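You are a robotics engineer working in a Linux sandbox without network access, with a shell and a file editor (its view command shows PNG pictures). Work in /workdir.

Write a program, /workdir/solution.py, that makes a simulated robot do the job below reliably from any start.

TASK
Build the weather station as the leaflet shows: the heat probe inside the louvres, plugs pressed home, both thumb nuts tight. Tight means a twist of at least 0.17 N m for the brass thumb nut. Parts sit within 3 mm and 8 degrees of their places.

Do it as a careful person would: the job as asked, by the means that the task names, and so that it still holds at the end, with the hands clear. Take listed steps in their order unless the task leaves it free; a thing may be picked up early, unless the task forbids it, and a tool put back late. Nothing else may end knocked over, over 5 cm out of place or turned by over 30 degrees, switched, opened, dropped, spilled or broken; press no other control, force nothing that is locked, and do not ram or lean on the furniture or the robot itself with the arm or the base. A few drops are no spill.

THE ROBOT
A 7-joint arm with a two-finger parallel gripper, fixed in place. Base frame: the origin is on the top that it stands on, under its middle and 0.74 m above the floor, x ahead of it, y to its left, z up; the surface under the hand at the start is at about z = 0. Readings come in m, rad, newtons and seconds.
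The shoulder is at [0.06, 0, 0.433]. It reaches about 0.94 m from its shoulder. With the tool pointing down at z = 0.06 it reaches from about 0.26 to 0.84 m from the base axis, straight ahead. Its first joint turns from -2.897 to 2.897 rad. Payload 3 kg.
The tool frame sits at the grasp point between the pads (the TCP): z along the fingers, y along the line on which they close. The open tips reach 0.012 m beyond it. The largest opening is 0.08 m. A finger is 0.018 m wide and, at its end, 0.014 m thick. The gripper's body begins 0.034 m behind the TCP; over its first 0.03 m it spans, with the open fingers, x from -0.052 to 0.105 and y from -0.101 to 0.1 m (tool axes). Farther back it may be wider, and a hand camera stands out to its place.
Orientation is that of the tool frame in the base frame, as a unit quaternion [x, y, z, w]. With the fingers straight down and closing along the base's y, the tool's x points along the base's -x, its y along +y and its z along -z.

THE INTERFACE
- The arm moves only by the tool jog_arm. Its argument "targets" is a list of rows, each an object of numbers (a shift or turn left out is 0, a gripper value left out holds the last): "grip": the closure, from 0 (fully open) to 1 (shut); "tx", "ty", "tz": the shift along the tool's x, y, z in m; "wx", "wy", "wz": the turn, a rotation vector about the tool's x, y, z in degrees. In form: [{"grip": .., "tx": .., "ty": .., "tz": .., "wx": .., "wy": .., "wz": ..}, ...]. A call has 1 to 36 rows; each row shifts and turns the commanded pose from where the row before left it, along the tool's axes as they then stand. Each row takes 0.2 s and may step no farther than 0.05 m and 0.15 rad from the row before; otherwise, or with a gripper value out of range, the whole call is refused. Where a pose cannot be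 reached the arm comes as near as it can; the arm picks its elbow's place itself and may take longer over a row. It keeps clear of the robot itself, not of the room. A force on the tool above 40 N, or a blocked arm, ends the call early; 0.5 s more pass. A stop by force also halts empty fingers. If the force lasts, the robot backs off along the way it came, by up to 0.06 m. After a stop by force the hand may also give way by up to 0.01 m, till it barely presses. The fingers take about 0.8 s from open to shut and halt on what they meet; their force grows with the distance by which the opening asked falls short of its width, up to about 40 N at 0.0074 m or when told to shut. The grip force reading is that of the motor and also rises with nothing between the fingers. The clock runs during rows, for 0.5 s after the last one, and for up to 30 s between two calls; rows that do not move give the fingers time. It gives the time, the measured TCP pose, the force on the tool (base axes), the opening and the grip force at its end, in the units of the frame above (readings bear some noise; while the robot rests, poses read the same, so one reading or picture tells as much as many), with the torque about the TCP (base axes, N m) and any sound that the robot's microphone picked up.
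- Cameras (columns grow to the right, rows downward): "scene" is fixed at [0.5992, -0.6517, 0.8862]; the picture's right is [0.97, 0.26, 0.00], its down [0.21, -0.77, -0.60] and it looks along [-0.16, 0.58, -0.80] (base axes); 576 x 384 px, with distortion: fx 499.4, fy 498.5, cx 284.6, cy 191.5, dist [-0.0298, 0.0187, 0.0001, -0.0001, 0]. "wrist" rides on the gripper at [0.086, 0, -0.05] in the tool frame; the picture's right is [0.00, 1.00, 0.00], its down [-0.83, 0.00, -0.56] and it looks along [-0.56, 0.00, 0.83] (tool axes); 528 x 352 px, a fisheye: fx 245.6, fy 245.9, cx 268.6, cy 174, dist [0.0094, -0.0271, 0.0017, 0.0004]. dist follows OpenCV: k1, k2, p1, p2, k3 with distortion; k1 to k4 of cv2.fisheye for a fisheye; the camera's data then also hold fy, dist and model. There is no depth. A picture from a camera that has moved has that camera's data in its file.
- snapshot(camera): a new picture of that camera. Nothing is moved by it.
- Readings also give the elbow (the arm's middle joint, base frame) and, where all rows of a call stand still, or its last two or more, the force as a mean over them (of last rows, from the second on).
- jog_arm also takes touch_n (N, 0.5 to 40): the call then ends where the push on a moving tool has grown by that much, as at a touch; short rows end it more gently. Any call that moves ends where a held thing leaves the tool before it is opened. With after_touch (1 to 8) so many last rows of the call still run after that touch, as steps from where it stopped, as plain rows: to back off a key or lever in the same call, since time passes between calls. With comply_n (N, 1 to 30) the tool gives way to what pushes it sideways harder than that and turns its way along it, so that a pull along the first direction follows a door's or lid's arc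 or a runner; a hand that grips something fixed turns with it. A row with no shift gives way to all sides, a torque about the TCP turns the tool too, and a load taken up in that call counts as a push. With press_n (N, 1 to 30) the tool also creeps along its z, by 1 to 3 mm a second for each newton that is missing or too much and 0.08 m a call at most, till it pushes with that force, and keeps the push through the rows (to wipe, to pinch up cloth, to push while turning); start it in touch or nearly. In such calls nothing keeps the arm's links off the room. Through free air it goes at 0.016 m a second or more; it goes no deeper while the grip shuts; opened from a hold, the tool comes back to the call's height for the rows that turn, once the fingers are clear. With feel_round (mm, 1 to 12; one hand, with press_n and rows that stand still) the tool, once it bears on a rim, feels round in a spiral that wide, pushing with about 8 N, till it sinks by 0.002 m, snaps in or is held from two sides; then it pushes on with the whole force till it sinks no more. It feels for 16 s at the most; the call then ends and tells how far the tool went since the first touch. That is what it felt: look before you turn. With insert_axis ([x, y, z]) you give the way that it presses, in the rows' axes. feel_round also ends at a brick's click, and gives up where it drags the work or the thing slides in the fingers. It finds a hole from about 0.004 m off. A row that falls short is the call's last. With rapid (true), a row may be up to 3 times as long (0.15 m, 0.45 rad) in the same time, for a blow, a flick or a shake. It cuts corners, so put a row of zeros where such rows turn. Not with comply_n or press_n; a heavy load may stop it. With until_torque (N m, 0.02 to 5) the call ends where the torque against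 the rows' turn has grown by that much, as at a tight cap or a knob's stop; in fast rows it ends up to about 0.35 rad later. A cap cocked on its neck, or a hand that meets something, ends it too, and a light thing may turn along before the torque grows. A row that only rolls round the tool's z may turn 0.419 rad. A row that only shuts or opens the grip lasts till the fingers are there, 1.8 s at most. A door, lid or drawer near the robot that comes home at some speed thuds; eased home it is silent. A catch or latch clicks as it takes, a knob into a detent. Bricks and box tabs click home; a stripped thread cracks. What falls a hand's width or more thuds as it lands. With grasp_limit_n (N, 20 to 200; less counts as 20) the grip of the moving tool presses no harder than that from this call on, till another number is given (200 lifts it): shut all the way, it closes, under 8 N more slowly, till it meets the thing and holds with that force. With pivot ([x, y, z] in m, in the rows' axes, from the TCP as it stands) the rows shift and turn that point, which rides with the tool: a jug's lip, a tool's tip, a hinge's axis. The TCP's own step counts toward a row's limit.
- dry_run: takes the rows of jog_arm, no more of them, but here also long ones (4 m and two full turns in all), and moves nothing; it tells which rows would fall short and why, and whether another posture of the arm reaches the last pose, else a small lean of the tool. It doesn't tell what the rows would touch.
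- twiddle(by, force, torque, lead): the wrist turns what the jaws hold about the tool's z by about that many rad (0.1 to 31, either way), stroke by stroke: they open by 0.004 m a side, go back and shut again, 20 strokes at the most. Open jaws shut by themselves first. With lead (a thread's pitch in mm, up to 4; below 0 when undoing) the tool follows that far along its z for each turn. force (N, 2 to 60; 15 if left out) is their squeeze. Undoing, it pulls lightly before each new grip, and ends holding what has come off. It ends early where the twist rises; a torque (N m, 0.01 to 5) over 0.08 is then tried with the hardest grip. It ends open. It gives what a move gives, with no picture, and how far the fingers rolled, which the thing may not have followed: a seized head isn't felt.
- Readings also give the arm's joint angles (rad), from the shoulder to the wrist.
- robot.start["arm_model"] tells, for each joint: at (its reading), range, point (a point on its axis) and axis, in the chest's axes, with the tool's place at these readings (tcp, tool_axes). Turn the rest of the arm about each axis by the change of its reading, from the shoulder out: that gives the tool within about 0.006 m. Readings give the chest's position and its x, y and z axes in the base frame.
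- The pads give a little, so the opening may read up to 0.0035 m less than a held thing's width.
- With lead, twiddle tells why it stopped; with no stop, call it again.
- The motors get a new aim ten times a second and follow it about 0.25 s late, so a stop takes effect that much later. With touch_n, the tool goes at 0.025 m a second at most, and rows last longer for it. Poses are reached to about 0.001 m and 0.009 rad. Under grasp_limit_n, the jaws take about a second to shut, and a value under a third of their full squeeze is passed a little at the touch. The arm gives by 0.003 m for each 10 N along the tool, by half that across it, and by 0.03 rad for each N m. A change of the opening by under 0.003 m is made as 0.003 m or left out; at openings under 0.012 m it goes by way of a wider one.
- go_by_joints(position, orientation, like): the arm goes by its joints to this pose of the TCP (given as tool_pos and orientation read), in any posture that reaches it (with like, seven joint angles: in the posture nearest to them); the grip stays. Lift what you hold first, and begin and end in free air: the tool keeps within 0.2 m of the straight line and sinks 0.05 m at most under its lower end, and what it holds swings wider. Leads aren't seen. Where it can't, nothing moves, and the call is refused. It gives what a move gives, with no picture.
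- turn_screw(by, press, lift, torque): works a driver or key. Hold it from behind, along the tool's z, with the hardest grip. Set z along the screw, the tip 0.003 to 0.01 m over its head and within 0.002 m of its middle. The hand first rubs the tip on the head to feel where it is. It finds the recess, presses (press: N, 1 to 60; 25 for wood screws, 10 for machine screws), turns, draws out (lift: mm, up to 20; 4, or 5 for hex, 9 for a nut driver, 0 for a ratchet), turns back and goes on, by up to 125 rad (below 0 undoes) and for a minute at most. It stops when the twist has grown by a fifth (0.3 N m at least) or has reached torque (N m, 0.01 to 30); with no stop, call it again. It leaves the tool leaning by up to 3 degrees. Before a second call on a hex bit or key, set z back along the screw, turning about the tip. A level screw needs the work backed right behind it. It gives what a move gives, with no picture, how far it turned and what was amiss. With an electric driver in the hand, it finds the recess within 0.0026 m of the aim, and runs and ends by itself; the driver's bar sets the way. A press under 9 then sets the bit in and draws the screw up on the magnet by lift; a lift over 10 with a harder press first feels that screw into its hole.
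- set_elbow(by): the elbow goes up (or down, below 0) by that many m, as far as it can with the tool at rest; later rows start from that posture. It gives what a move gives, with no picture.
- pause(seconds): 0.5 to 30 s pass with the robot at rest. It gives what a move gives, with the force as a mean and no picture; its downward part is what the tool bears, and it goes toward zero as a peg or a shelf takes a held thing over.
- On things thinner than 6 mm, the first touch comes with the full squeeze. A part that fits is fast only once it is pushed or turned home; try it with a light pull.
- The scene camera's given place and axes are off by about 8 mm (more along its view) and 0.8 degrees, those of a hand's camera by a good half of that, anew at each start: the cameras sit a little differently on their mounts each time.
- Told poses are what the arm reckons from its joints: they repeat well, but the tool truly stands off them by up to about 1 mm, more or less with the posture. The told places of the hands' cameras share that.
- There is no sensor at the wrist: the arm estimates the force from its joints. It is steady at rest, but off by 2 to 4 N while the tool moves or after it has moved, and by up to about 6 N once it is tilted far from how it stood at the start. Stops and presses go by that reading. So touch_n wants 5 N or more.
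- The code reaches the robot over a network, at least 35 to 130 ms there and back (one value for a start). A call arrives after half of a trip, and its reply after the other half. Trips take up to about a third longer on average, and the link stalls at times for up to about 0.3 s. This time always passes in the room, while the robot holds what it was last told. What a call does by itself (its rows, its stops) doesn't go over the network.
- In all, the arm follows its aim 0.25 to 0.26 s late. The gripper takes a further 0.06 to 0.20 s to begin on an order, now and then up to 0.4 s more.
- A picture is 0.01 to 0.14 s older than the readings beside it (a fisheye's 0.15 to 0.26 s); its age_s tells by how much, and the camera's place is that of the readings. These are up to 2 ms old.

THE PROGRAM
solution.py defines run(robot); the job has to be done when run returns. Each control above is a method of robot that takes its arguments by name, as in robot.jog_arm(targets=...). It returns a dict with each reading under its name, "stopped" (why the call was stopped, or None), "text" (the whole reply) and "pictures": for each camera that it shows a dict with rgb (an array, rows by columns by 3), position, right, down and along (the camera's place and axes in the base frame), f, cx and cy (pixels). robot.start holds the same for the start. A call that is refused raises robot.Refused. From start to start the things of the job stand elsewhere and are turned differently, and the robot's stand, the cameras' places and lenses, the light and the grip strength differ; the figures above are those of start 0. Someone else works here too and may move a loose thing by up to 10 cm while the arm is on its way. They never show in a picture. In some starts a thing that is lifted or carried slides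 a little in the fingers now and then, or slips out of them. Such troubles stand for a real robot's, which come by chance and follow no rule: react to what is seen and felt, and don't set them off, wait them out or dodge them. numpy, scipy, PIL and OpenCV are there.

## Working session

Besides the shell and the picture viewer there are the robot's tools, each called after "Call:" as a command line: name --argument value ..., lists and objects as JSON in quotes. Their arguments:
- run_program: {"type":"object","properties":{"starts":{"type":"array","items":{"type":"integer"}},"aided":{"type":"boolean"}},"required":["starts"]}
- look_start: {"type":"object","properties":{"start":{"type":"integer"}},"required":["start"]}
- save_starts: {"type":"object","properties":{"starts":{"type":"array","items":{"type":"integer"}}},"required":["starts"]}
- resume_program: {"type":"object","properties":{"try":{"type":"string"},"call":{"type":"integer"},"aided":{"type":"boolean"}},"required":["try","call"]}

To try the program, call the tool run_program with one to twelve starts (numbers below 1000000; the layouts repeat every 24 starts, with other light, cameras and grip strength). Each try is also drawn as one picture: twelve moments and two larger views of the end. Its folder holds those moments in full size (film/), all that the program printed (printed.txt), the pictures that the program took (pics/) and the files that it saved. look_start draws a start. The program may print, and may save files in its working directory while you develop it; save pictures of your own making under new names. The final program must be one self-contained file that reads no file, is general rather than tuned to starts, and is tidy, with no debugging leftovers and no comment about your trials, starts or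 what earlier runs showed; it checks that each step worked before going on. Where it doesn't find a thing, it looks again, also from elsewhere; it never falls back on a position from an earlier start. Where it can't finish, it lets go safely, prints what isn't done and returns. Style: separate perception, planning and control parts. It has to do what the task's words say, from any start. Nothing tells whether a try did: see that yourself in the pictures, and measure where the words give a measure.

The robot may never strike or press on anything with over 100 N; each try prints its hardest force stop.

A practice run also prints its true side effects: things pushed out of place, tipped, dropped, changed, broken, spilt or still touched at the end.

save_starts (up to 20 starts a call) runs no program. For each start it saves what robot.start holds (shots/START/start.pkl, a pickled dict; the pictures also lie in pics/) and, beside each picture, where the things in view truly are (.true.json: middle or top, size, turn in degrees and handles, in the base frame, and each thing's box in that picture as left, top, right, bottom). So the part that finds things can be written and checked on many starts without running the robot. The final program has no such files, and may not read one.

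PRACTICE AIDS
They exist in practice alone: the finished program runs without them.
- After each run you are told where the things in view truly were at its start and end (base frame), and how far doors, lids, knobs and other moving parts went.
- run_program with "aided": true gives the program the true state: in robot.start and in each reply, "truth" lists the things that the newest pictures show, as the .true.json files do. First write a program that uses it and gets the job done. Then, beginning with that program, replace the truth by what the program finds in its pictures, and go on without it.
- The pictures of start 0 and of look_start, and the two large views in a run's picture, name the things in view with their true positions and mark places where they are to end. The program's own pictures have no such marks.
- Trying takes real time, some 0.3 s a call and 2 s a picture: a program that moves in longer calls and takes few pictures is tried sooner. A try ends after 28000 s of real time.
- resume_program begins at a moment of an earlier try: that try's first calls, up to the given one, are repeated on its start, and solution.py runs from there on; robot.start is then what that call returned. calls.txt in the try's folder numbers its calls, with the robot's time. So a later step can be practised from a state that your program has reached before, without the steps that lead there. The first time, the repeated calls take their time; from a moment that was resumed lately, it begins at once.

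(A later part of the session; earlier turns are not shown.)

```bash
cd /workdir && cat src/s6_job.py
```

```text
# ======================================================================================
# The job
# ======================================================================================

SEARCH_ORDER = (ROOF, LOUVRE, CELL, PROBE, CROSS_ARM, SOLAR, LOGGER, VANE, NUT, CUP_WHEEL, AERIAL, SNIFFER, RADIO)
SURVEY_SPOTS = ((-0.24, 0.085), (0, 0.075), (0.25, 0.1), (0.23, -0.185), (0.03, -0.205), (-0.18, -0.165))
ALL_RESTS = ("upright", "stable", "leaning", "propped")
# For each try at a hole: the push (N), a turn (degrees) and a shift (mm).
ENTRY_TRIES = ((12, 0, 0, 0), (15, 0, 0, 0), (18, 1, 1, 0.6), (18, -1, -1, 0.6), (18, 0, 0, -1.2))


class Bench:
    """What is known of the work place.  The base may slide, so the built parts' poses are kept in its frame."""

    def __init__(self, mat):
        self.mat, self.base, self.loose, self.built = mat, Thing(BASE, mat.pose @ BASE_ON_MAT), [], {}

    def built_parts(self):
        return [Thing(seat.kind, self.base.pose @ pose) for seat, pose in self.built.items()]

    def station(self):
        """The base and all that is built on it, as one thing."""
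        parts = [Thing(BASE, np.eye(4))] + [Thing(seat.kind, pose) for seat, pose in self.built.items()]
        return Thing(Kind("station", joined(parts)), self.base.pose)

    def around_station(self):
        return [Thing(HOLDERS, self.mat.pose)] + self.loose

    def things(self, *but):
        things = self.built_parts() + [self.base] + self.around_station()
        return [thing for thing in things if thing not in but and thing.kind not in but]

    def furniture(self):
        return [Thing(kind, self.mat.pose) for kind in (LEAFLET, BIN, SHIRT)] + [Thing(STAND, np.eye(4))]

    def room(self, *but):
        return Room(self.mat, self.furniture() + self.things(*but))

    def host_of(self, seat):
        return next(thing for thing in self.things() if thing.kind is seat.host)

    def goals_of(self, seat):
        """The poses in which a part sits as the leaflet shows.  The cell pack's print allows only one."""
        twins = seat.kind.twins[:1] if seat.kind is CELL else seat.kind.twins
        return [seat.pose_on(self.host_of(seat).pose) @ twin for twin in twins]

    def parkings_for(self, part):
        return [seat for seat in PARKINGS if seat.kind is part.kind and not overlap(part.at(self.goals_of(seat)[0]), self.loose)]

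    def add(self, seat, goal):
        if seat.host is HOLDERS:
            self.loose.append(Thing(seat.kind, goal))
        else:
            self.built[seat] = inverse(self.base.pose) @ min(self.goals_of(seat), key=lambda pose: angle_between(pose, goal))

    def at_turn_of(self, seat):
        """The bench as it will be when the steps before this seat's are done."""
        bench, step = Bench(self.mat), SEATS.index(seat)
        bench.base, bench.loose = self.base, [part for part in self.loose if part.kind in [seat.kind for seat in SEATS[step:]]]
        for earlier in SEATS[:step]:
            bench.add(earlier, bench.goals_of(earlier)[0])
        return bench

    def missing(self):
        known = [thing.kind for thing in self.things()]
        return [kind for kind in SEARCH_ORDER for _ in range(sum(seat.kind is kind for seat in SEATS) - known.count(kind))]


class Scout:
    """Takes the hand safely about the bench, and looks at things to keep the knowledge of the bench up to date."""

    def __init__(self, arm):
        self.arm, self.camera, self.kinematics, self.bench = arm, arm.camera, arm.kinematics, None

    def picture(self):
        return Picture(self.camera, self.arm.snapshot(), self.arm.gap, self.bench and self.bench.mat, self.arm.held)

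    def go(self, tool, opening=None):
        """Moves through free air to the pose, if there is a way."""
        arm = self.arm
        arm.straighten()
        gaps = arm.gap, arm.gap if opening is None else opening
        route = plan_route(arm.tool, tool, arm.joints, gaps, arm.held, self.bench.room(), self.kinematics)
        if route:
            arm.travel(route, 0.4 if len(route) == 2 else 0.65 if arm.held else 1, opening)
        return bool(route)

    def back_out(self, distance=45 * MM):
        """Draws the hand away from what it has been at."""
        arm = self.arm
        way = plan_way_out(arm.tool, arm.gap, arm.held, self.bench.room())
        if way[2] < 0.999: log("way out", way)  #DEV
        arm.travel([shift(way * distance) @ arm.tool], 0.2)

    def get_clear(self):
        for _ in range(4):
            if self.bench.room().clearance(self.arm.tool, self.arm.gap, self.arm.held) < 10 * MM:
                self.back_out(35 * MM)

    def look(self, target, *views):
        """Pictures of the target from about these sides (swing, dip, distance), as far as they can be taken."""
        pictures = []
        for view in views:
            tools = plan_views(self.camera, target, *view, self.bench.room(), self.kinematics)
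            if any(map(self.go, itertools.islice(tools, 6))):
                pictures.append(self.picture())
        return pictures

    def approach(self, tool, way, opening=None):
        """Comes near a pose from this way, and gives the pictures taken en route; none if there is no way in."""
        arm, room = self.arm, self.bench.room()
        views = [shift(way * (75 + more) * MM) @ tool @ shift(-60 * MM, side * MM, 0)
                 for more in (0, 30, 60) for side in (30, -30)]
        views = [view for view in views if room.clearance(view, opening or arm.gap, arm.held) > 12 * MM]
        pictures = [self.picture()] if any(self.go(view, opening) for view in views[:3]) else []
        if any(self.go(shift(way * back * MM) @ tool, opening) for back in (45, 30)):
            return pictures + [self.picture()]
        return []

    def find_bench(self):
        """Looks down from high up, first at what seems to be the mat and then further around, until the base shows."""
        arm, kinematics, pictures = self.arm, self.kinematics, [self.picture()]
        for bearing in (None, None, None, 0, 0.7, None, 0, -0.7, None):
            mat = find_mat(pictures)
            if mat and bearing is None:
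                self.bench = Bench(mat)
                swing = wrap(heading_of(mat.pose) + np.pi / 2 - kinematics.bearing(mat.centre)) / DEG
                pictures += self.look(mat.centre, (swing, 75, 0.42))
            elif bearing is not None:
                over = shift(kinematics.shoulder * [1, 1, 0]) @ turn(Z * bearing) @ shift(0.42, 0, 0.38) @ DOWN
                arm.travel([placed(arm.tool, np.r_[arm.tool[:2, 3], 0.38]), over], 0.6)
                pictures.append(self.picture())
            mat = find_mat(pictures)
            base = mat and find_base(mat, [pictures[-1].renewed(mat)])
            log("base", base and likeness(base, [pictures[-1].renewed(mat)]), base and mmdeg(Bench(mat).base, base))  #DEV
            if base:
                middle = apply(base.pose @ inverse(BASE_ON_MAT), 0 * X)
                return Bench(mat.at(shift(middle * [1, 1, 0]) @ turn(Z * heading_of(base.pose))))
        raise Setback("the base was not found")

    def tour(self):
        return [picture for spot in SURVEY_SPOTS
                for picture in self.look(apply(self.bench.mat.pose, np.r_[spot, 0]), (0, 80, 0.28))]

    def survey(self):
        """Finds the bench, calibrates the camera on the base and finds the parts."""
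        self.bench = bench = self.find_bench()
        pictures = self.look(bench.base.centre, (0, 75, 0.27)) + self.tour()
        pictures += self.look(bench.base.centre - 0.03 * Z, (-70, 56, 0.24), (20, 50, 0.24), (100, 70, 0.24), (170, 56, 0.24))
        base = calibrate(self.camera, bench.base, pictures)
        if not base:
            raise Setback("the base was not seen well enough")
        log("calib", len(pictures), mmdeg(self.camera.told_mount, self.camera.mount), mmdeg(bench.base, base))  #DEV
        bench.base = base.at(shift(base.pose[:3, 3]) @ turn(Z * heading_of(base.pose)))
        bench.mat = bench.mat.at(bench.base.pose @ inverse(BASE_ON_MAT))
        pictures = [picture.renewed(bench.mat) for picture in pictures]
        balance_colours(pictures[0])
        self.take_stock(pictures)

    def ballot(self, pictures, frame, half_size, **heights):
        ballot = Ballot(pictures, frame, half_size, **heights)
        for thing in self.bench.things() + self.bench.furniture():
            ballot.strike_out(thing)
        return ballot

    def take_stock(self, pictures):
        """Finds all loose parts anew in pictures of the whole bench, and looks closer for those that are unclear."""
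        bench, hints = self.bench, {}
        bench.loose = []
        ballot = self.ballot(pictures, bench.mat.pose @ shift(0, -0.07, 0), (0.48, 0.37))
        for least in (SURE, BELIEVABLE):
            for kind in bench.missing():
                score, thing = find(kind, ballot, bench.things())
                if score < 0.72: log("find", least, kind.name, score, thing and vs_truth(thing))  #DEV
                hints[kind] = thing or bench.base
                if score > least:
                    bench.loose.append(thing)
                    ballot.strike_out(thing)
        for kind in bench.missing():
            self.hunt(kind, hints[kind].centre)

    def search(self, kind, place, distance, reach):
        """The merit and the best match of a part that lies in any way within this reach of a place, also on things."""
        bench = self.bench
        pictures = self.look(place, (-50, 62, distance), (5, 90, distance), (60, 62, distance))
        frame, floors, finds = placed(bench.mat.pose, place * [1, 1, 0]), [0], [(0, None)]
        screen = [part for part in bench.built_parts() if part.kind in (LOUVRE, ROOF)]
        if screen and norm((screen[-1].centre - place)[:2]) < reach:
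            floors.append(screen[-1].pose[2, 3] + 15 * MM - MAT_TOP)
        for floor in floors if pictures else ():
            ballot = self.ballot(pictures, frame, [reach + kind.shape.radius] * 2, lifts=4, floor=floor)
            finds.append(find(kind, ballot, bench.things(), ALL_RESTS))
        best = max(finds, key=lambda entry: entry[0]); log("search", kind.name, place, distance, best[0], best[1] and best[1].centre, best[1] and vs_truth(best[1])); show("search", best[1], pictures, bench.things(), Thing(kind, shift(place)))  #DEV
        return max(finds, key=lambda entry: entry[0])

    def hunt(self, kind, place):
        """Looks for a missing part around this place and then all over the table, and looks closely at each likely find."""
        spots = apply(self.bench.mat.pose, [(x, y, 0) for x in (-0.4, -0.14, 0.12, 0.38) for y in (-0.36, -0.11, 0.14)])
        spots, finds, inspected = spots[spots[:, 0] > 0.2], [(BELIEVABLE, None)], []
        for spot in [place * [1, 1, 0]] + sorted(spots, key=lambda spot: norm(spot - place)):
            score, thing = self.search(kind, spot, 0.26, 0.17)
            if score > BELIEVABLE or (score > 0.3 and all(norm(thing.centre - other) > 15 * MM for other in inspected)):
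                inspected.append(thing.centre)
                finds.append(self.search(kind, thing.centre, 0.13 + kind.shape.radius, 0.04))
                if finds[-1][0] > np.clip(2 * BELIEVABLE + 0.08 - score, BELIEVABLE, SURE):
                    break
        thing = max(finds, key=lambda entry: entry[0])[1]
        if thing:
            self.bench.loose.append(thing)

    def track_station(self, pictures, roam=0):
        seen = pictures and follow_station(self.bench.station(), pictures, self.bench.around_station(), roam)
        if seen:
            self.bench.base = self.bench.base.at(seen.pose)
        return bool(seen)

    def find_station(self):
        """Looks at the station from a distance, in case it has been moved."""
        pictures = self.look(self.bench.base.centre, (0, 85, 0.3), (-50, 60, 0.27), (50, 60, 0.27))
        if not any(self.track_station(pictures, roam) for roam in (8, 25, 60)):
            raise Setback("the station was not found")

    def locate_seat(self, seat, goal, pictures):
        """Corrects a goal pose by close pictures of the station and of the part that bears the seat."""
        bench = self.bench
        on_host = inverse(bench.host_of(seat).pose) @ goal
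        if seat.host is not HOLDERS and not (self.track_station(pictures) or self.track_station(pictures, 6)):
            raise Setback("the station is not where it was")
        host = bench.host_of(seat)
        if seat.host is not BASE:
            host = fit(host, pictures, doubt(1, 0.7), bench.things(seat.host))
            log("host", likeness(host, pictures, bench.things(seat.host))[0], mmdeg(bench.host_of(seat), host))  #DEV
        show("host", Thing(seat.kind, host.pose @ on_host), pictures, bench.things(seat.host), host)  #DEV
        return host.pose @ Thing(seat.kind, seat.pose_on(np.eye(4))).twin_near(on_host)

    def locate_held(self, pictures):
        """Corrects the held part's pose in the hand, and tells whether it showed there."""
        score, held = measure_held(self.arm.held, pictures, self.arm.gap)
        if score > 0.25:
            self.arm.held = held
        return score > 0.25

    def locate_nut(self, seat, views):
        """The nut that was put on last, as seen from these tool poses, or None.  The station is found anew without it."""
        bench, pictures = self.bench, [self.picture() for view in views if self.go(view, NUT_GAP)]
        if not pictures:
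            raise Setback("there is no way to the nut")
        for roam in (0, 8):
            if roam:
                pictures += self.look(bench.built_parts()[-1].centre, (-45, 55, 0.18), (45, 55, 0.18))
            known = bench.built.pop(seat)
            self.track_station(pictures, roam)
            nut = measure_nut(Thing(NUT, seat.pose_on(bench.base.pose)), pictures, bench.things())
            bench.built[seat] = inverse(bench.base.pose) @ nut.pose if nut else known
            if nut:
                return nut
        return None

    def is_seated(self, seat, pictures):
        """Whether a part that was let go shows in its seat; in doubt it is looked at from the sides."""
        bench = self.bench
        for views in ((), ((-45, 50, 0.19), (45, 50, 0.19))):
            pictures = pictures + self.look(bench.built_parts()[-1].centre, *views)
            self.track_station(pictures)
            part, others = bench.built_parts()[-1], bench.built_parts()[:-1] + [bench.base]
            seen = fit(part, pictures, doubt(0.7, 0.7) if views else doubt(0.4, 0.4), others, (3, 2))
            score = likeness(seen, pictures, others)[0]
            log("after", score, mmdeg(part, seen), vs_truth(part)); show("after", seen, pictures, others)  #DEV
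            if score > (0.33 if views else 0.45) and norm(seen.centre - part.centre) < 3 * MM:
                return True
        return False


class Builder:
    """Carries out the leaflet's steps, checks each one and tries again after setbacks."""
< truncated lines 278-295 >
...      except Setback as setback:
                log("SETBACK", setback)  #DEV
                if attempt == attempts - 1:
                    raise setback

    def recover(self, setbacks):
        """Gets the hand clear; when setbacks pile up, it also checks that things are where they are thought to be."""
        self.scout.get_clear()
        if setbacks % 2 == 0 and (self.bench.loose or self.bench.built):
            self.scout.find_station()
            if setbacks % 6 == 0 and not self.arm.held:
                self.scout.take_stock(self.scout.tour())

    def bring_near(self, seat):
        """Moves a far part to a handy spot if the station will stand in the arm's way by the time of its step."""
        later = self.bench.at_turn_of(seat)
        for part in later.loose:
            if part.kind is seat.kind and self.kinematics.distance(part.centre) > 0.65:
                if sum(take.cost < 3.5 for take in plan_takes(part, later.room(part), self.kinematics)) < 8:
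                    self.take(plan_tumbles(plan_takes(part, self.bench.room(part), self.kinematics)))
        if self.arm.held:
            self.set_down()

    def fetch(self, seat):
        """Takes a part for the seat.  If none lies so that it can be put there, it or a neighbour is laid out anew first."""
        bench, kinematics = self.bench, self.kinematics
        if all(part.kind is not seat.kind for part in bench.loose):
            self.scout.hunt(seat.kind, self.arm.tool[:3, 3])
        parts = [part for part in bench.loose if part.kind is seat.kind]
        if not parts:
            raise Setback("it was not found")
        options = []
        for part in sorted(parts, key=lambda part: abs(kinematics.distance(part.centre) - 0.45)):
            if any(take.cost < 2.2 for take in options):
                break
            part.pose, room = part.levelled().pose, bench.room(part)
            takes = plan_takes(part, room, kinematics)
            options += plan_transfers(takes, seat, bench.goals_of(seat), room, kinematics)
            if min((take.cost for take in options), default=np.inf) > 4.5:
                detours = plan_tumbles(takes or plan_takes(part, room, kinematics, rough=True))
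                for parking in bench.parkings_for(part):
                    detours += plan_transfers(takes, parking, bench.goals_of(parking)[::3], room, kinematics)
                extra = 0.7 * len(self.tried_grips) + least_transfer_cost(seat, bench.goals_of(seat), room, kinematics)
                options += [replace(take, cost=take.cost + extra) for take in detours]
        for neighbour in sorted(bench.loose, key=lambda other: norm(other.centre - parts[0].centre))[1:4]:
            if not options and plan_takes(parts[0], bench.room(parts[0], neighbour), kinematics, rough=True):
                options = plan_tumbles(plan_takes(neighbour, bench.room(neighbour), kinematics))
        log("plan", len(options))  #DEV
        bound_for = self.take(options).seat
        if bound_for is not seat:
            self.put(bound_for) if bound_for else self.set_down()
            raise Setback("it lay awkwardly")

    def take(self, takes):
        """Takes a part in the best of these ways that is unlike those tried before."""
        def cost(take):
            return take.cost + sum(norm(take.tool[:3, 3] - tool[:3, 3]) < 3 * MM and angle_between(take.tool, tool) < 0.45
                                   for tool in self.tried_grips)

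        arm, scout, bench, pictures = self.arm, self.scout, self.bench, []
        for _ in range(min(len(takes), 6)):
            take = min(takes, key=cost)
            pictures = scout.approach(take.tool, -take.tool[:3, 2], take.opening)
            if pictures:
                break
            self.tried_grips.append(take.tool)
        if not pictures:
            raise Setback("there is no way to it")
        log("take", describe(take))  #DEV
        part = take.part
        self.confirm(part, pictures)
        if bench.room(part).crowding(take.tool, take.opening, -take.tool[:3, 2], -MM) == np.inf:
            raise Setback("there is no room for the hand")
        self.tried_grips.append(take.tool)
        if not (arm.creep(take.tool @ shift(0, 0, -28 * MM), 5 * MM) and arm.creep(take.tool)):
            if norm(arm.tool[:3, 3] - take.tool[:3, 3]) > 3 * MM:
                raise Setback("the hand touched something")
            arm.glide(shift(Z * MM) @ arm.tool)
        self.confirm(part, pictures + [scout.picture()])
        arm.settle(placed(arm.aim, np.r_[take.tool[:2, 3], max(take.tool[2, 3], arm.tool[2, 3] - 0.5 * MM)]))
        held = centred(part.at(inverse(arm.tool) @ part.pose), take.grasp)
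        arm.set_gap(0)
        log("shut", arm.gap / MM)  #DEV
        if not (3 * MM if take.grasp.rough else take.grasp.width - 4 * MM) < arm.gap < take.grasp.width + 2 * MM:
            arm.let_go(take.opening)
            raise Setback("the grip missed")
        bench.loose.remove(part)
        arm.held = held
        lifted = shift(Z * 15 * MM) @ arm.tool
        arm.travel([lifted, shift(20 * MM * plan_way_out(lifted, arm.gap, held, bench.room())) @ lifted], 0.15)
        if not (take.grasp.rough or scout.locate_held([scout.picture()])):
            self.set_down()
            raise Setback("it lay wrongly in the fingers")
        return take

    def confirm(self, part, pictures):
        """Corrects a loose part's pose by close pictures.  It is a setback if that upsets the plan."""
        others = self.bench.things(part)
        score, seen = refine(part, pictures, others)
        log("seen", score, likeness(seen, pictures[-1:], others)[0], mmdeg(part, seen), vs_truth(seen)); show("AB", seen, pictures, others)  #DEV
        if score < 0.45 or likeness(seen, pictures[-1:], others)[0] < 0.2:
            self.bench.loose.remove(part)
            self.scout.get_clear()
            self.scout.hunt(part.kind, part.centre)
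            raise Setback("it was not where it had been")
        before, part.pose = part.pose, seen.twin_near(part.pose)
        if part.kind is CELL:
            part.pose = read_print(part, pictures).pose
        if angle_between(before, part.pose) > 15 * DEG or norm(part.centre - part.at(before).centre) > 10 * MM:
            raise Setback("it lay otherwise than it had seemed")

    def set_down(self):
        """Lays the held part on a free spot, and looks how it has come to lie."""
        arm, scout, gap = self.arm, self.scout, self.arm.gap + RELEASE
        tool = next((tool for tool in plan_set_downs(arm.held, gap, self.bench.room(), self.kinematics)
                     if scout.go(shift(Z * 35 * MM) @ tool)), None)
        if tool is None:
            raise Setback("there is no place to lay it")
        arm.creep(tool)
        part = arm.held.at(arm.tool @ arm.held.pose)
        log("set down", tilt_of(part.pose) / DEG, height_over_ground(part, self.bench.mat) / MM, lean_of(tool) / DEG)  #DEV
        self.bench.loose.append(part)
        arm.let_go(gap)
        scout.back_out(60 * MM)
        self.bench.loose.remove(part)
        scout.hunt(part.kind, part.centre)

    def choose_goal(self, seat, goals):
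        """The goal pose that suits the present grip best.  If none does, the part is laid down to be taken anew."""
        pairs = [(goal @ inverse(self.arm.held.pose), self.arm.gap + RELEASE) for goal in goals]
        costs = seating_costs(seat, pairs, self.bench.room(), self.kinematics, -1.5 * MM)
        if costs.min() == np.inf:
            self.scout.get_clear()
            self.set_down()
            raise Setback("it could not be put in as it was held")
        return goals[costs.argmin()]

    def enter(self, seat):
        """Brings the held part into its socket or onto its rods, and gives its goal pose.

        Where it lands on the rim it feels for the hole.  If that fails, it is lifted, measured anew and moved a little.
        """
        def tool_at(height, twist=0, x=0, y=0):
            return shift(x * MM, y * MM, height) @ goal @ turn(Z * twist * DEG) @ inverse(arm.held.pose)

        def is_in():
            pose = inverse(goal) @ arm.tool @ arm.held.pose
            log("poke", pose[:3, 3] / MM, tilt_of(pose) / DEG)  #DEV
            return arm.snaps > snaps or (pose[2, 3] < max(entry - 4 * MM, 3.6 * MM) and norm(pose[:2, 3]) < 4 * MM
                                         and tilt_of(pose) < 12 * DEG)

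        arm, scout, entry, snaps = self.arm, self.scout, seat.entry * MM, self.arm.snaps
        goal = self.choose_goal(seat, self.bench.goals_of(seat))
        pictures = scout.approach(tool_at(entry), Z)
        if not pictures:
            self.set_down()
            raise Setback("there was no way to its place")
        scout.locate_held(pictures)
        goal = self.choose_goal(seat, [scout.locate_seat(seat, goal, pictures)])
        for force, *nudge in ENTRY_TRIES:
            arm.travel([tool_at(entry + 12 * MM)], 0.2)
            pictures.append(scout.picture())
            scout.locate_held(pictures[-1:])
            goal = self.choose_goal(seat, [scout.locate_seat(seat, goal, pictures)])
            lowest, step, pictures = -2 * MM, 1.2 * MM, []
            if seat.kind is LOUVRE:
                lowest, step = self.bench.room().shortfall(tool_at(0), arm.gap + RELEASE, entry), 4 * MM
            arm.sink_to(tool_at(entry + 3 * MM, *nudge))
            arm.creep(tool_at(entry - (8 if entry > 20 * MM else 5) * MM, *nudge), MM)
            if not is_in() and seat.kind is not LOUVRE:
                log("feel")  #DEV
                arm.feel_for_hole(force)
                if arm.snaps == snaps:
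                    picture = scout.picture()
                    scout.locate_held([picture])
                    with suppress(Setback):
                        goal = scout.locate_seat(seat, goal, [picture])
            if is_in():
                if arm.snaps == snaps:
                    arm.creep(placed(arm.tool, np.r_[arm.tool[:2, 3], tool_at(lowest)[2, 3]]), step)
                is_in()  #DEV
                return goal
            arm.glide(shift(Z * 10 * MM) @ arm.tool)
        raise Setback("it did not go in")

    def put(self, seat):
        """Puts the held part in its seat, presses it home and lets go."""
        arm, snaps = self.arm, self.arm.snaps
        goal = self.enter(seat)
        if seat.kind not in (LOUVRE, NUT) and arm.snaps == snaps:
            arm.push(PLUG_PUSH if seat.plug else SEATING_PUSH, (goal @ inverse(arm.held.pose))[2, 3] - 5 * MM)
        self.bench.add(seat, goal)
        arm.let_go(arm.gap + RELEASE)
        self.scout.back_out()

    def press_home(self, part):
        """Presses on a plug's top with the shut fingers, for when it has slid in the grip instead of snapping in."""
        arm = self.arm
        for tool in plan_presses(part, self.bench.room(part.kind), self.kinematics)[:6]:
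            if self.scout.go(shift(Z * 25 * MM) @ tool, 0):
                if not arm.creep(shift(-Z * 3 * MM) @ tool, 1.5 * MM):
                    arm.push(PLUG_PUSH, tool[2, 3] - 5 * MM)
                return self.scout.back_out()

    def mount(self, seat, snaps):
        """Gets a part into its seat.  A plug is home once the count of snaps has risen; other parts are looked at."""
        arm, scout, bench = self.arm, self.scout, self.bench
        if arm.held and arm.held.kind is not seat.kind:
            self.set_down()
        if seat not in bench.built:
            if not arm.held:
                self.fetch(seat)
            provoke(self, seat)  #DEV
            self.put(seat)
        if seat.plug and arm.snaps == snaps:
            self.press_home(bench.built_parts()[-1])
        if seat.plug and OPT.get("check"): scout.is_seated(seat, [scout.picture()])  #DEV
        if seat.kind is NUT:
            seated = self.tighten(seat)
        else:
            seated = arm.snaps > snaps if seat.plug else scout.is_seated(seat, [scout.picture()])
        if not seated:
            bench.loose.append(Thing(seat.kind, bench.base.pose @ bench.built.pop(seat)))
            raise Setback("it did not sit right")

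    def tighten(self, seat):
        """Runs a nut down its rod by strokes until it sits on the roof and takes the twist; False if it is not there."""
        def grip(heading, lift=0):
            return seat.pose_on(bench.base.pose) @ shift(Z * (FINGERTIP + (5 + lift) * MM)) @ turn(Z * heading) @ DOWN

        arm, scout, bench, twists = self.arm, self.scout, self.bench, []
        sweeps = np.array([[0], [np.pi]]) + [-NUT_SWEEP / 2, NUT_SWEEP / 2]
        strains = self.kinematics.strains([grip(heading) for heading in sweeps.ravel()], bench.room())
        sweep = sweeps[strains.reshape(2, 2).max(1).argmin()]
        for _ in range(9):
            nut = scout.locate_nut(seat, [grip(heading, 25) for heading in sweep])
            height = bench.built[seat][2, 3] - seat.at[2] * MM
            if not nut or (height < 2 * MM and is_tight(twists)):
                return bool(nut)
            start = placed(grip(sweep[1]), np.r_[nut.pose[:2, 3], grip(0)[2, 3]])
            if not scout.go(shift(Z * 20 * MM) @ start, NUT_GAP):
                raise Setback("there is no way to the nut")
            arm.travel([start], 0.12)
            free_strokes = int((height - 0.6 * MM) / THREAD_LEAD / NUT_SWEEP)
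            if free_strokes > 2:
                arm.spin_nut(min(free_strokes, 15))
            for _ in range(7 * (free_strokes <= 2)):
                arm.travel([start])
                twists.append(arm.twist_nut(TWIST_LIMITS[bool(twists) and twists[-1] > TIGHT]))
                if is_tight(twists):
                    break
            arm.travel([shift(Z * 25 * MM) @ arm.tool], 0.2)
        raise Setback("the nut did not get tight")

    def build(self):
        if not restore(self):  #DEV
            self.insist(self.scout.survey)
        for seat in SEATS:
            if seat in self.bench.built: continue  #DEV
            checkpoint(self, seat)  #DEV
            self.tried_grips = []
            for late_seat in SEATS[-2:] if seat.kind is ROOF else ():
                with suppress(Setback):
                    self.insist(self.bring_near, late_seat, attempts=3)
            self.insist(self.mount, seat, self.arm.snaps)
            self.done.append(seat)

    def withdraw(self):
        """Lays down what is still held and takes the hand up and away."""
        self.scout.get_clear()
        if self.arm.held:
            self.set_down()
        self.scout.look(self.bench.base.centre, (0, 60, 0.36))


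def run(robot):
    builder = Builder(robot)
    try:
        builder.build()
    except Setback as setback:
        print(f"Stopped, because {setback}.")
    if builder.bench:
        with suppress(Setback):
            builder.insist(builder.withdraw)
    undone = [seat.kind.name for seat in SEATS if seat not in builder.done]
    print("Not done: " + ", ".join(undone) + "." if undone else "The weather station is built.")
```

```bash
cd /workdir && sed -n 276,298p src/s6_job.py; cat pl.sh; sed -n 1,30p build.py; python build.py && (time timeout 550 python fake.py 2 quick=11 stop=13 > /tmp/f2.txt 2>&1; tail -40 /tmp/f2.txt | cut -c1-300)
```

```text
class Builder:
    """Carries out the leaflet's steps, checks each one and tries again after setbacks."""

    def __init__(self, robot):
        self.arm = Arm(robot)
        self.scout, self.kinematics = Scout(self.arm), self.arm.kinematics
        self.tried_grips, self.done = [], []

    @property
    def bench(self):
        return self.scout.bench

    def insist(self, step, *arguments, attempts=12):
        """Runs a step until it ends without a setback."""
        for attempt in range(attempts):
            try:
                if attempt and self.bench:
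                    self.recover(attempt)
                return step(*arguments)
            except Setback as setback:
                log("SETBACK", setback)  #DEV
                if attempt == attempts - 1:
                    raise setback
#!/bin/bash
# plan-only run of layouts
printf '%s\n' "$@" | xargs -P2 -I{} sh -c 'timeout 280 python -u fake.py {} quick=0 blind=1 > /tmp/p{}.txt 2>&1'
for l in "$@"; do echo -n "$l: "; awk '/=====/{st=$4} /SETBACK/{$1=$2=$3=""; printf "[%s%s]", st, substr($0,3,28)} /set down/{printf "(sd%s)",st} /FAKE: short/{printf "S%s",st} /Error|Not done|END/{printf " %s", $0}' /tmp/p$l.txt | cut -c1-330; echo; done
"""build.py [final] [key=value ...] ; state=RUN:START:SEAT embeds a checkpoint"""
import sys,glob,pickle,base64,re,os
src=''.join(open(f).read() for f in sorted(glob.glob('/workdir/src/s[0-9]*.py')))
if 'final' in sys.argv:
    src=src.replace("        if not restore(self):  #DEV\n    ","")
    src=''.join(l for l in src.splitlines(True) if '#DEV' not in l)
else:
    opt={}
    for a in sys.argv[1:]:
        k,v=a.split('=')
        if k=='state':
            r,s,n=map(int,v.split(':')); R=pickle.load(open(glob.glob(f'/workdir/runs/{r:03d}_start{s}')[0]+'/rec.pkl','rb'))
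            m=[m for m in R['marks'] if m[0]=='state' and m[1]<=n][-1]; print('resume at call',m[1])
            opt[k]=base64.b64encode(pickle.dumps(m[2])).decode()
        else: opt[k]=eval(v)
    src+=open('/workdir/devtail.py').read()+open('/workdir/devexp.py').read()+f'\nOPT={opt!r}\n'
compile(src,'solution.py','exec'); open('/workdir/solution.py','w').write(src); print(len(src.splitlines()),'lines')
2491 lines
40 79s nut 0.84 [0. 0. 1.4] 
49 97s base 0.76 [-0. -0. -0. 0. -0. -0.]
49 97s nut 0.84 [0. 0. 0.8] 
55 104s  st 0.00@-42
59 109s  st 0.00@-42
63 115s  st 0.00@-42
67 120s  st 0.00@0!
71 122s  st 0.00@42!
75 124s  st 0.00@42!
80 132s base 0.76 [0. -0. 0. 0. -0. -0.]
80 132s nut 0.86 [0. 0. -0.1] 
80 132s ===== 12 thumb nut real 62 cpu 46
80 132s plan 730
84 136s take cost 0.75 w 25 open 37 lean 10 pitch 10 at [0. 0. 16.]
84 136s seen 1.39 0.80 [-0. 0. -0. 0.1 0. 0.] 
87 140s seen 1.46 0.85 [-0. -0. 0. -0. 0. 0.] 
88 140s shut 23.86
90 142s held [0.78 0.72 0.72] [-0. 0. 0. 0.1 -0.2 0.]
94 148s held [0.81 0.75 0.75] [-0. -0. 0. 0.1 -0.1 0.]
94 148s base 0.66 [0. 0. -0.1 -0. 0. 0.]
96 149s held [0.73 0.68 0.68] [-0. -0. 0. 0. -0. 0.]
96 149s base 0.63 [-0. 0. 0. -0. 0. 0.]
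100 152s poke [-0. 0.01 8.] 0.00
100 152s poke [-0. 0.01 8.] 0.00
101 153s poke [-0. 0.01 4.97] 0.00
107 162s base 0.77 [-0. -0. 0. 0. -0. -0.]
107 162s nut 0.85 [-0.1 0. 5.] 
120 209s base 0.78 [0. -0. 0. -0. 0. 0.]
120 209s nut 0.86 [-0.1 0.1 1.5] 
130 230s base 0.77 [-0. -0. -0. 0. -0. -0.]
130 230s nut 0.85 [-0.1 0.1 0.6] 
136 236s  st 0.00@-42
140 242s  st 0.00@-42
144 247s  st 0.00@-0!
148 249s  st 0.00@42!
152 251s  st 0.00@42!
157 259s base 0.78 [0. -0. -0. -0. -0. 0.]
157 259s nut 0.86 [-0.1 0.1 -0.] 
157 259s ===== 13 solar panel real 93 cpu 74
157 259s END real 93 cpu 74
real	1m35.039s
user	1m11.620s
sys	0m2.445s
```

```bash
cd /workdir && cp -r src bak/src_019 && sed -i 's/-P2/-P${PAR:-2}/; s/timeout 280/timeout ${TMO:-280}/' pl.sh && (nohup sh -c 'sleep 1000; PAR=1 TMO=900 nice -n 19 ./pl.sh 7 3 6 11 20 21 18 22 10 23 12 13 14 15 16' > /tmp/plall.txt 2>&1 &) ; free -m
```

```text
               total        used        free      shared  buff/cache   available
Mem:            3984         342        3472          13         401        3642
Swap:              0           0           0
```

Call:
run_program --starts '[113,100,115,120,121,104,101,105]'

```text
start 113: the simulator could not run this start; take another

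start 100: the program ran to its end; ended at 3258 s after 1293 calls; force stops 7, the hardest at 40 N; side effects: none; picture: runs/019_start100/film.png
truly, at the start (base frame, m): purple cell pack middle [0.512, -0.351, 0.011], turned 134.0 degrees; screen louvre middle [0.214, 0.076, 0.014], turned -45.0 degrees; screen louvre middle [0.3, 0.158, 0.014], turned -156.0 degrees; screen louvre middle [0.404, 0.239, 0.011], turned 44.0 degrees; screen louvre middle [0.296, 0.001, 0.014], turned -130.0 degrees; screen louvre middle [0.408, 0.112, 0.014], turned 45.0 degrees; screen roof middle [0.516, 0.064, 0.021], turned -45.0 degrees; cup wheel middle [0.735, -0.184, 0.022], turned -148.0 degrees; wind vane middle [0.647, -0.139, 0.022], turned 91.0 degrees; heat probe middle [0.509, -0.233, 0.039], turned -45.0 degrees; smoke sniffer middle [0.417, -0.13, 0.019], turned 68.0 degrees; logger board middle [0.569, -0.18, 0.019], turned -45.0 degrees; radio module middle [0.597, -0.24, 0.013], turned -134.0 degrees; brass thumb nut middle [0.569, -0.296, 0.013], turned -137.0 degrees; brass thumb nut middle [0.284, -0.139, 0.007], turned 156.0 degrees; cross arm middle [0.615, -0.035, 0.037], turned -45.0 degrees
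truly, at the end (base frame, m): purple cell pack middle [0.517, -0.124, 0.027], turned -41.0 degrees; screen louvre middle [0.439, -0.027, 0.095], turned -41.0 degrees; screen louvre middle [0.44, -0.027, 0.065], turned 139.0 degrees; screen louvre middle [0.44, -0.027, 0.035], turned -41.0 degrees; screen louvre middle [0.44, -0.027, 0.08], turned 139.0 degrees; screen louvre middle [0.44, -0.027, 0.05], turned -41.0 degrees; screen roof middle [0.44, -0.027, 0.117], turned -40.0 degrees; cup wheel middle [0.738, -0.187, 0.022], turned -148.0 degrees; wind vane middle [0.65, -0.14, 0.022], turned 90.0 degrees; smoke sniffer middle [0.412, -0.06, 0.03], turned 50.0 degrees; logger board middle [0.488, -0.094, 0.031], turned -41.0 degrees; radio module middle [0.487, -0.095, 0.045], turned 139.0 degrees; brass thumb nut middle [0.413, -0.004, 0.125], turned -138.0 degrees; brass thumb nut middle [0.467, -0.051, 0.125], turned 118.0 degrees; cross arm middle [0.618, -0.039, 0.037], turned -45.0 degrees; stub aerial middle [0.411, -0.336, 0.006], turned -37.0 degrees
Stopped, because it could not be put in as it was held.
Not done: stub aerial, cross arm, wind vane, cup wheel.

start 115: the program ran to its end; ended at 2146 s after 915 calls; force stops 9, the hardest at 40 N; side effects: none; picture: runs/019_start115/film.png
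truly, at the start (base frame, m): purple cell pack middle [0.502, 0.176, 0.017], turned -51.0 degrees; screen louvre middle [0.197, 0.205, 0.014], turned 0.0 degrees; screen louvre middle [0.197, 0.3, 0.014], turned 0.0 degrees; screen louvre middle [0.197, 0.395, 0.014], turned 0.0 degrees; screen louvre middle [0.309, 0.23, 0.014], turned 90.0 degrees; screen louvre middle [0.309, 0.368, 0.014], turned 90.0 degrees; screen roof middle [0.42, 0.41, 0.021], turned 0.0 degrees; cup wheel middle [0.783, 0.457, 0.022], turned 53.0 degrees; wind vane middle [0.634, 0.345, 0.022], turned 4.0 degrees; heat probe middle [0.625, 0.195, 0.039], turned 0.0 degrees; smoke sniffer middle [0.581, 0.14, 0.013], turned 161.0 degrees; logger board middle [0.63, 0.275, 0.019], turned 0.0 degrees; radio module middle [0.688, 0.256, 0.015], turned 157.0 degrees; brass thumb nut middle [0.394, 0.16, 0.013], turned -6.0 degrees; brass thumb nut middle [0.413, 0.103, 0.007], turned 2.0 degrees; cross arm middle [0.56, 0.41, 0.037], turned 0.0 degrees
truly, at the end (base frame, m): purple cell pack middle [0.552, 0.261, 0.027], turned -1.0 degrees; screen louvre middle [0.43, 0.286, 0.095], turned 179.0 degrees; screen louvre middle [0.43, 0.286, 0.08], turned -1.0 degrees; screen louvre middle [0.43, 0.287, 0.05], turned -1.0 degrees; screen louvre middle [0.43, 0.286, 0.065], turned -1.0 degrees; screen louvre middle [0.43, 0.286, 0.035], turned -1.0 degrees; screen roof middle [0.431, 0.286, 0.117], turned 0.0 degrees; cup wheel middle [0.38, 0.293, 0.182], turned 120.0 degrees; wind vane middle [0.482, 0.286, 0.182], turned 0.0 degrees; smoke sniffer middle [0.43, 0.243, 0.03], turned -174.0 degrees; logger board middle [0.51, 0.265, 0.03], turned -1.0 degrees; radio module middle [0.51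, 0.265, 0.044], turned -180.0 degrees; brass thumb nut middle [0.394, 0.287, 0.125], turned -66.0 degrees; brass thumb nut middle [0.466, 0.286, 0.125], turned -20.0 degrees; cross arm middle [0.431, 0.286, 0.148], turned 0.0 degrees; stub aerial middle [0.507, 0.325, 0.059], turned -16.0 degrees
The weather station is built.

start 120: the program ran to its end; ended at 1903 s after 834 calls; force stops 4, the hardest at 40 N; side effects: none; picture: runs/019_start120/film.png
truly, at the start (base frame, m): purple cell pack middle [0.447, -0.251, 0.015], turned -91.0 degrees; screen louvre middle [0.189, -0.062, 0.008], turned 20.0 degrees; screen louvre middle [0.281, 0.144, 0.014], turned -45.0 degrees; screen louvre middle [0.348, 0.211, 0.014], turned -45.0 degrees; screen louvre middle [0.31, 0.015, 0.014], turned 45.0 degrees; screen louvre middle [0.408, 0.112, 0.014], turned 45.0 degrees; screen roof middle [0.516, 0.064, 0.021], turned -45.0 degrees; cup wheel middle [0.761, -0.154, 0.022], turned 89.0 degrees; wind vane middle [0.671, -0.045, 0.022], turned -52.0 degrees; heat probe middle [0.509, -0.233, 0.039], turned -45.0 degrees; smoke sniffer middle [0.384, -0.12, 0.019], turned -145.0 degrees; logger board middle [0.576, -0.222, 0.016], turned 155.0 degrees; radio module middle [0.622, -0.191, 0.014], turned -77.0 degrees; brass thumb nut middle [0.259, -0.17, 0.007], turned -48.0 degrees; brass thumb nut middle [0.349, -0.086, 0.013], turned 126.0 degrees; cross arm middle [0.615, -0.035, 0.037], turned -45.0 degrees
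truly, at the end (base frame, m): purple cell pack middle [0.505, -0.135, 0.027], turned -46.0 degrees; screen louvre middle [0.437, -0.031, 0.095], turned -46.0 degrees; screen louvre middle [0.436, -0.031, 0.065], turned -45.0 degrees; screen louvre middle [0.436, -0.031, 0.05], turned -45.0 degrees; screen louvre middle [0.437, -0.031, 0.08], turned -46.0 degrees; screen louvre middle [0.437, -0.031, 0.035], turned -45.0 degrees; screen roof middle [0.437, -0.031, 0.117], turned -46.0 degrees; cup wheel middle [0.398, -0.001, 0.182], turned -166.0 degrees; wind vane middle [0.472, -0.067, 0.182], turned -46.0 degrees; smoke sniffer middle [0.406, -0.061, 0.03], turned 160.0 degrees; logger board middle [0.478, -0.102, 0.03], turned -45.0 degrees; radio module middle [0.478, -0.102, 0.044], turned 136.0 degrees; brass thumb nut middle [0.462, -0.057, 0.125], turned -61.0 degrees; brass thumb nut middle [0.412, -0.005, 0.125], turned 162.0 degrees; cross arm middle [0.437, -0.031, 0.148], turned -46.0 degrees; stub aerial middle [0.518, -0.058, 0.059], turned -63.0 degrees
The weather station is built.

start 121: the program ran to its end; ended at 1084 s after 441 calls; force stops 0; side effects: none; picture: runs/019_start121/film.png
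truly, at the start (base frame, m): purple cell pack middle [0.703, 0.146, 0.016], turned 60.0 degrees; screen louvre middle [0.197, 0.205, 0.014], turned 0.0 degrees; screen louvre middle [0.197, 0.3, 0.014], turned 0.0 degrees; screen louvre middle [0.151, 0.476, 0.009], turned -161.0 degrees; screen louvre middle [0.31, 0.136, 0.011], turned 72.0 degrees; screen louvre middle [0.309, 0.368, 0.014], turned 90.0 degrees; screen roof middle [0.42, 0.41, 0.021], turned 0.0 degrees; cup wheel middle [0.747, 0.388, 0.022], turned 146.0 degrees; wind vane middle [0.657, 0.374, 0.022], turned 90.0 degrees; heat probe middle [0.625, 0.195, 0.039], turned 0.0 degrees; smoke sniffer middle [0.582, 0.117, 0.013], turned 105.0 degrees; logger board middle [0.63, 0.275, 0.019], turned 0.0 degrees; radio module middle [0.622, 0.327, 0.014], turned 76.0 degrees; brass thumb nut middle [0.492, 0.142, 0.008], turned 46.0 degrees; brass thumb nut middle [0.444, 0.056, 0.007], turned 156.0 degrees; cross arm middle [0.56, 0.41, 0.037], turned 0.0 degrees
truly, at the end (base frame, m): purple cell pack middle [0.555, 0.261, 0.027], turned 0.0 degrees; screen louvre middle [0.197, 0.205, 0.014], turned 0.0 degrees; screen louvre middle [0.433, 0.285, 0.098], turned 0.0 degrees; screen louvre middle [0.595, 0.021, 0.008], turned 89.0 degrees; screen louvre middle [0.433, 0.285, 0.113], turned 0.0 degrees; screen louvre middle [0.434, 0.285, 0.035], turned 0.0 degrees; screen roof middle [0.434, 0.285, 0.09], turned 0.0 degrees; cup wheel middle [0.747, 0.388, 0.022], turned 146.0 degrees; wind vane middle [0.657, 0.375, 0.022], turned 90.0 degrees; smoke sniffer middle [0.433, 0.243, 0.03], turned 139.0 degrees; logger board middle [0.513, 0.265, 0.03], turned 180.0 degrees; radio module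 middle [0.513, 0.265, 0.044], turned 0.0 degrees; brass thumb nut middle [0.492, 0.142, 0.008], turned 47.0 degrees; brass thumb nut middle [0.444, 0.056, 0.007], turned 156.0 degrees; cross arm middle [0.56, 0.41, 0.037], turned 0.0 degrees; stub aerial middle [0.565, 0.188, 0.049], turned 0.0 degrees
Stopped, because the station is not where it was.
Not done: screen louvre, screen louvre, screen louvre, screen louvre, screen roof, thumb nut, thumb nut, solar panel, stub aerial, cross arm, wind vane, cup wheel.

start 104: the program ran to its end; ended at 1679 s after 776 calls; force stops 6, the hardest at 40 N; side effects: none; picture: runs/019_start104/film.png
truly, at the start (base frame, m): purple cell pack middle [0.03, -0.434, 0.011], turned 167.0 degrees; screen louvre middle [0.205, -0.097, 0.014], turned -90.0 degrees; screen louvre middle [0.3, -0.097, 0.014], turned -90.0 degrees; screen louvre middle [0.395, -0.097, 0.014], turned -90.0 degrees; screen louvre middle [0.214, -0.204, 0.014], turned -178.0 degrees; screen louvre middle [0.368, -0.209, 0.014], turned 0.0 degrees; screen roof middle [0.41, -0.32, 0.021], turned -90.0 degrees; cup wheel middle [0.41, -0.647, 0.022], turned 169.0 degrees; wind vane middle [0.374, -0.557, 0.022], turned 0.0 degrees; heat probe middle [0.195, -0.525, 0.039], turned -90.0 degrees; smoke sniffer middle [0.117, -0.33, 0.013], turned -12.0 degrees; logger board middle [0.255, -0.556, 0.018], turned -14.0 degrees; radio module middle [0.437, -0.548, 0.014], turned -150.0 degrees; brass thumb nut middle [0.165, -0.28, 0.013], turned 56.0 degrees; brass thumb nut middle [0.101, -0.273, 0.007], turned 20.0 degrees; cross arm middle [0.41, -0.46, 0.037], turned -90.0 degrees
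truly, at the end (base frame, m): purple cell pack middle [0.26, -0.451, 0.027], turned -93.0 degrees; screen louvre middle [0.29, -0.33, 0.095], turned -93.0 degrees; screen louvre middle [0.29, -0.33, 0.065], turned -93.0 degrees; screen louvre middle [0.29, -0.33, 0.05], turned -93.0 degrees; screen louvre middle [0.29, -0.33, 0.08], turned 87.0 degrees; screen louvre middle [0.29, -0.33, 0.035], turned -93.0 degrees; screen roof middle [0.29, -0.331, 0.117], turned -93.0 degrees; cup wheel middle [0.299, -0.28, 0.181], turned 27.0 degrees; wind vane middle [0.288, -0.381, 0.182], turned -93.0 degrees; smoke sniffer middle [0.247, -0.328, 0.03], turned -136.0 degrees; logger board middle [0.266, -0.409, 0.03], turned -92.0 degrees; radio module middle [0.266, -0.409, 0.044], turned 89.0 degrees; brass thumb nut middle [0.292, -0.294, 0.125], turned -13.0 degrees; brass thumb nut middle [0.288, -0.366, 0.125], turned -6.0 degrees; cross arm middle [0.29, -0.331, 0.148], turned -93.0 degrees; stub aerial middle [0.326, -0.408, 0.059], turned -108.0 degrees
The weather station is built.

start 101: the program ran to its end; ended at 2060 s after 712 calls; force stops 0; side effects: none; picture: runs/019_start101/film.png
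truly, at the start (base frame, m): purple cell pack middle [0.714, 0.008, 0.011], turned 175.0 degrees; screen louvre middle [0.197, 0.205, 0.014], turned 0.0 degrees; screen louvre middle [0.197, 0.3, 0.014], turned 0.0 degrees; screen louvre middle [0.197, 0.395, 0.014], turned 0.0 degrees; screen louvre middle [0.309, 0.23, 0.014], turned 90.0 degrees; screen louvre middle [0.309, 0.368, 0.014], turned 90.0 degrees; screen roof middle [0.42, 0.41, 0.021], turned 0.0 degrees; cup wheel middle [0.758, 0.486, 0.018], turned 72.0 degrees; wind vane middle [0.643, 0.327, 0.022], turned -7.0 degrees; heat probe middle [0.625, 0.195, 0.039], turned 0.0 degrees; smoke sniffer middle [0.803, 0.215, 0.019], turned -141.0 degrees; logger board middle [0.63, 0.275, 0.019], turned 0.0 degrees; radio module middle [0.671, 0.412, 0.014], turned 137.0 degrees; brass thumb nut middle [0.386, 0.172, 0.013], turned -42.0 degrees; brass thumb nut middle [0.365, 0.041, 0.007], turned -163.0 degrees; cross arm middle [0.56, 0.41, 0.037], turned 0.0 degrees
truly, at the end (base frame, m): purple cell pack middle [0.555, 0.262, 0.027], turned 0.0 degrees; screen louvre middle [0.535, 0.051, 0.008], turned 150.0 degrees; screen louvre middle [0.434, 0.285, 0.099], turned 0.0 degrees; screen louvre middle [0.434, 0.285, 0.05], turned 0.0 degrees; screen louvre middle [0.309, 0.23, 0.014], turned 90.0 degrees; screen louvre middle [0.434, 0.286, 0.035], turned 0.0 degrees; screen roof middle [0.434, 0.285, 0.091], turned 0.0 degrees; cup wheel middle [0.758, 0.488, 0.016], turned 65.0 degrees; wind vane middle [0.643, 0.327, 0.022], turned -7.0 degrees; smoke sniffer middle [0.433, 0.242, 0.03], turned -44.0 degrees; logger board middle [0.513, 0.265, 0.03], turned 0.0 degrees; radio module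 middle [0.513, 0.265, 0.044], turned -179.0 degrees; brass thumb nut middle [0.386, 0.172, 0.013], turned -42.0 degrees; brass thumb nut middle [0.365, 0.041, 0.007], turned -163.0 degrees; cross arm middle [0.56, 0.41, 0.037], turned 0.0 degrees; stub aerial middle [0.565, 0.188, 0.049], turned 0.0 degrees
Stopped, because the station is not where it was.
Not done: screen louvre, screen louvre, screen louvre, screen roof, thumb nut, thumb nut, solar panel, stub aerial, cross arm, wind vane, cup wheel.

start 105: the program ran to its end; ended at 2335 s after 989 calls; force stops 8, the hardest at 40 N; side effects: none; picture: runs/019_start105/film.png
truly, at the start (base frame, m): purple cell pack middle [0.603, 0.026, 0.011], turned 117.0 degrees; screen louvre middle [0.197, 0.205, 0.014], turned 0.0 degrees; screen louvre middle [0.197, 0.3, 0.014], turned 0.0 degrees; screen louvre middle [0.222, 0.4, 0.014], turned -91.0 degrees; screen louvre middle [0.355, 0.099, 0.008], turned -126.0 degrees; screen louvre middle [0.309, 0.368, 0.014], turned 90.0 degrees; screen roof middle [0.42, 0.41, 0.021], turned 0.0 degrees; cup wheel middle [0.777, 0.426, 0.022], turned -10.0 degrees; wind vane middle [0.684, 0.354, 0.022], turned -95.0 degrees; heat probe middle [0.625, 0.195, 0.039], turned 0.0 degrees; smoke sniffer middle [0.376, 0.205, 0.019], turned 114.0 degrees; logger board middle [0.613, 0.325, 0.018], turned -176.0 degrees; radio module middle [0.673, 0.285, 0.013], turned -167.0 degrees; brass thumb nut middle [0.492, 0.105, 0.007], turned 163.0 degrees; brass thumb nut middle [0.461, 0.17, 0.013], turned -45.0 degrees; cross arm middle [0.56, 0.41, 0.037], turned 0.0 degrees
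truly, at the end (base frame, m): purple cell pack middle [0.553, 0.259, 0.027], turned -2.0 degrees; screen louvre middle [0.432, 0.288, 0.095], turned 178.0 degrees; screen louvre middle [0.431, 0.287, 0.065], turned -3.0 degrees; screen louvre middle [0.432, 0.287, 0.05], turned 177.0 degrees; screen louvre middle [0.431, 0.287, 0.08], turned 177.0 degrees; screen louvre middle [0.432, 0.287, 0.035], turned -3.0 degrees; screen roof middle [0.432, 0.287, 0.117], turned -3.0 degrees; cup wheel middle [0.383, 0.282, 0.182], turned -123.0 degrees; wind vane middle [0.483, 0.285, 0.182], turned -3.0 degrees; smoke sniffer middle [0.43, 0.244, 0.03], turned 99.0 degrees; logger board middle [0.511, 0.264, 0.03], turned 178.0 degrees; radio module middle [0.511, 0.264, 0.044], turned 178.0 degrees; brass thumb nut middle [0.396, 0.289, 0.125], turned 119.0 degrees; brass thumb nut middle [0.468, 0.286, 0.125], turned -134.0 degrees; cross arm middle [0.432, 0.287, 0.148], turned -3.0 degrees; stub aerial middle [0.509, 0.324, 0.059], turned -19.0 degrees
The weather station is built.
```

```bash
cd /workdir; cat /tmp/plall.txt; ls runs | tail -9; python lg.py 19 121 5 6 6000 | sed -E 's/ (h|b|host)0\.[4-9][0-9]//g; s/ -?[0-9]\.[0-9]\/[0-9]+//g; s/ seen[0-9.]+\/0\.[5-9][0-9]//g'
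```

```text
7: [4 there is no way to it][4 there is no way to it][4 the station was not found][4 there is no way to it][4 the station was not found][4 there is no way to it][4 the station was not found][4 there is no way to it][4 the station was not found][4 there is no way to it][4 the station was not found][4 there is no way to it] Not done:

3: (sd2)[2 it lay awkwardly](sd10) 459 819s END real 279 cpu 172

6: (sd10) 442 761s END real 384 cpu 188

11: S9S9(sd10) 445 773s END real 600 cpu 207

20: (sd10) 443 783s END real 442 cpu 196

21: (sd2)[2 it lay awkwardly](sd3)[3 it lay awkwardly](sd10) 470 846s END real 356 cpu 197

18:  429 719s END real 291 cpu 173

22: (sd2)[2 it lay awkwardly] 442 770s END real 305 cpu 181

10:  425 713s END real 372 cpu 180

23: (sd10)(sd13)[13 it lay awkwardly][13 it lay awkwardly] 478 855s END real 440 cpu 209

12:  429 733s END real 363 cpu 191

13:  426 717s END real 323 cpu 193

14: (sd3)[3 it lay awkwardly]S9S9 442 751s END real 320 cpu 191

15:  427 719s END real 258 cpu 171

16: (sd3)[3 it lay awkwardly] 441 742s END real 288 cpu 184

018_start4
019_start100
019_start101
019_start104
019_start105
019_start113
019_start115
019_start120
019_start121
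#240 541s == 5 screen louvre real 1645 cpu 241: plan 150; take(c1.6 w56 l-1 p0) P(0.4,0.4,94.4)(0.6,-0.1,51.9) after0.66 
#265 597s == 6 screen louvre real 1746 cpu 255: plan 136; take(c1.7 w56 l-0 p0) P(0.0,-0.1,79.7)(-0.0,0.1,35.8) b0.25 after-0.01  b0.30 after0.02  !!it did not sit right #296
    plan 186; take(c1.6 w56 l-0 p0) P(-0.7,-0.2,80.5) ~pop P(0.0,-0.2,48.2) ~snap b0.23 after-0.01  b0.27 after0.01  !!it did not sit right #327
    b[8]0.49 plan 208; take(c2.1 w56 l5 p10) b0.35 b0.39 P(0.5,0.2,80.3)(0.5,-0.0,61.0) b0.22 after0.09  b0.26 after0.10  !!it did not sit right #364
    plan 160; take(c2.6 w56 l10 p10) b0.04 b[6]0.17 !!the station is not where it was #382
    b[8]0.11 b[25]0.11 b[60]0.16 !!the station was not found #388
    b0.06 b[6]0.13 !!the station is not where it was #392
    b[8]0.11 b[25]0.11 b[60]0.14 !!the station was not found #398
    b0.06 b[6]0.21 !!the station is not where it was #402
    b[8]0.11 b[25]0.11 b[60]0.14 !!the station was not found #408
    b0.07 b[6]0.11 !!the station is not where it was #412
    b[8]0.12 b[25]0.12 b[60]0.16 !!the station was not found #418
    b0.03 b[6]0.10 !!the station is not where it was #422
    set down 2.80 1.77 10.00; search(screen 0.65) search(screen 0.60) END real 2969 cpu 414;
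```

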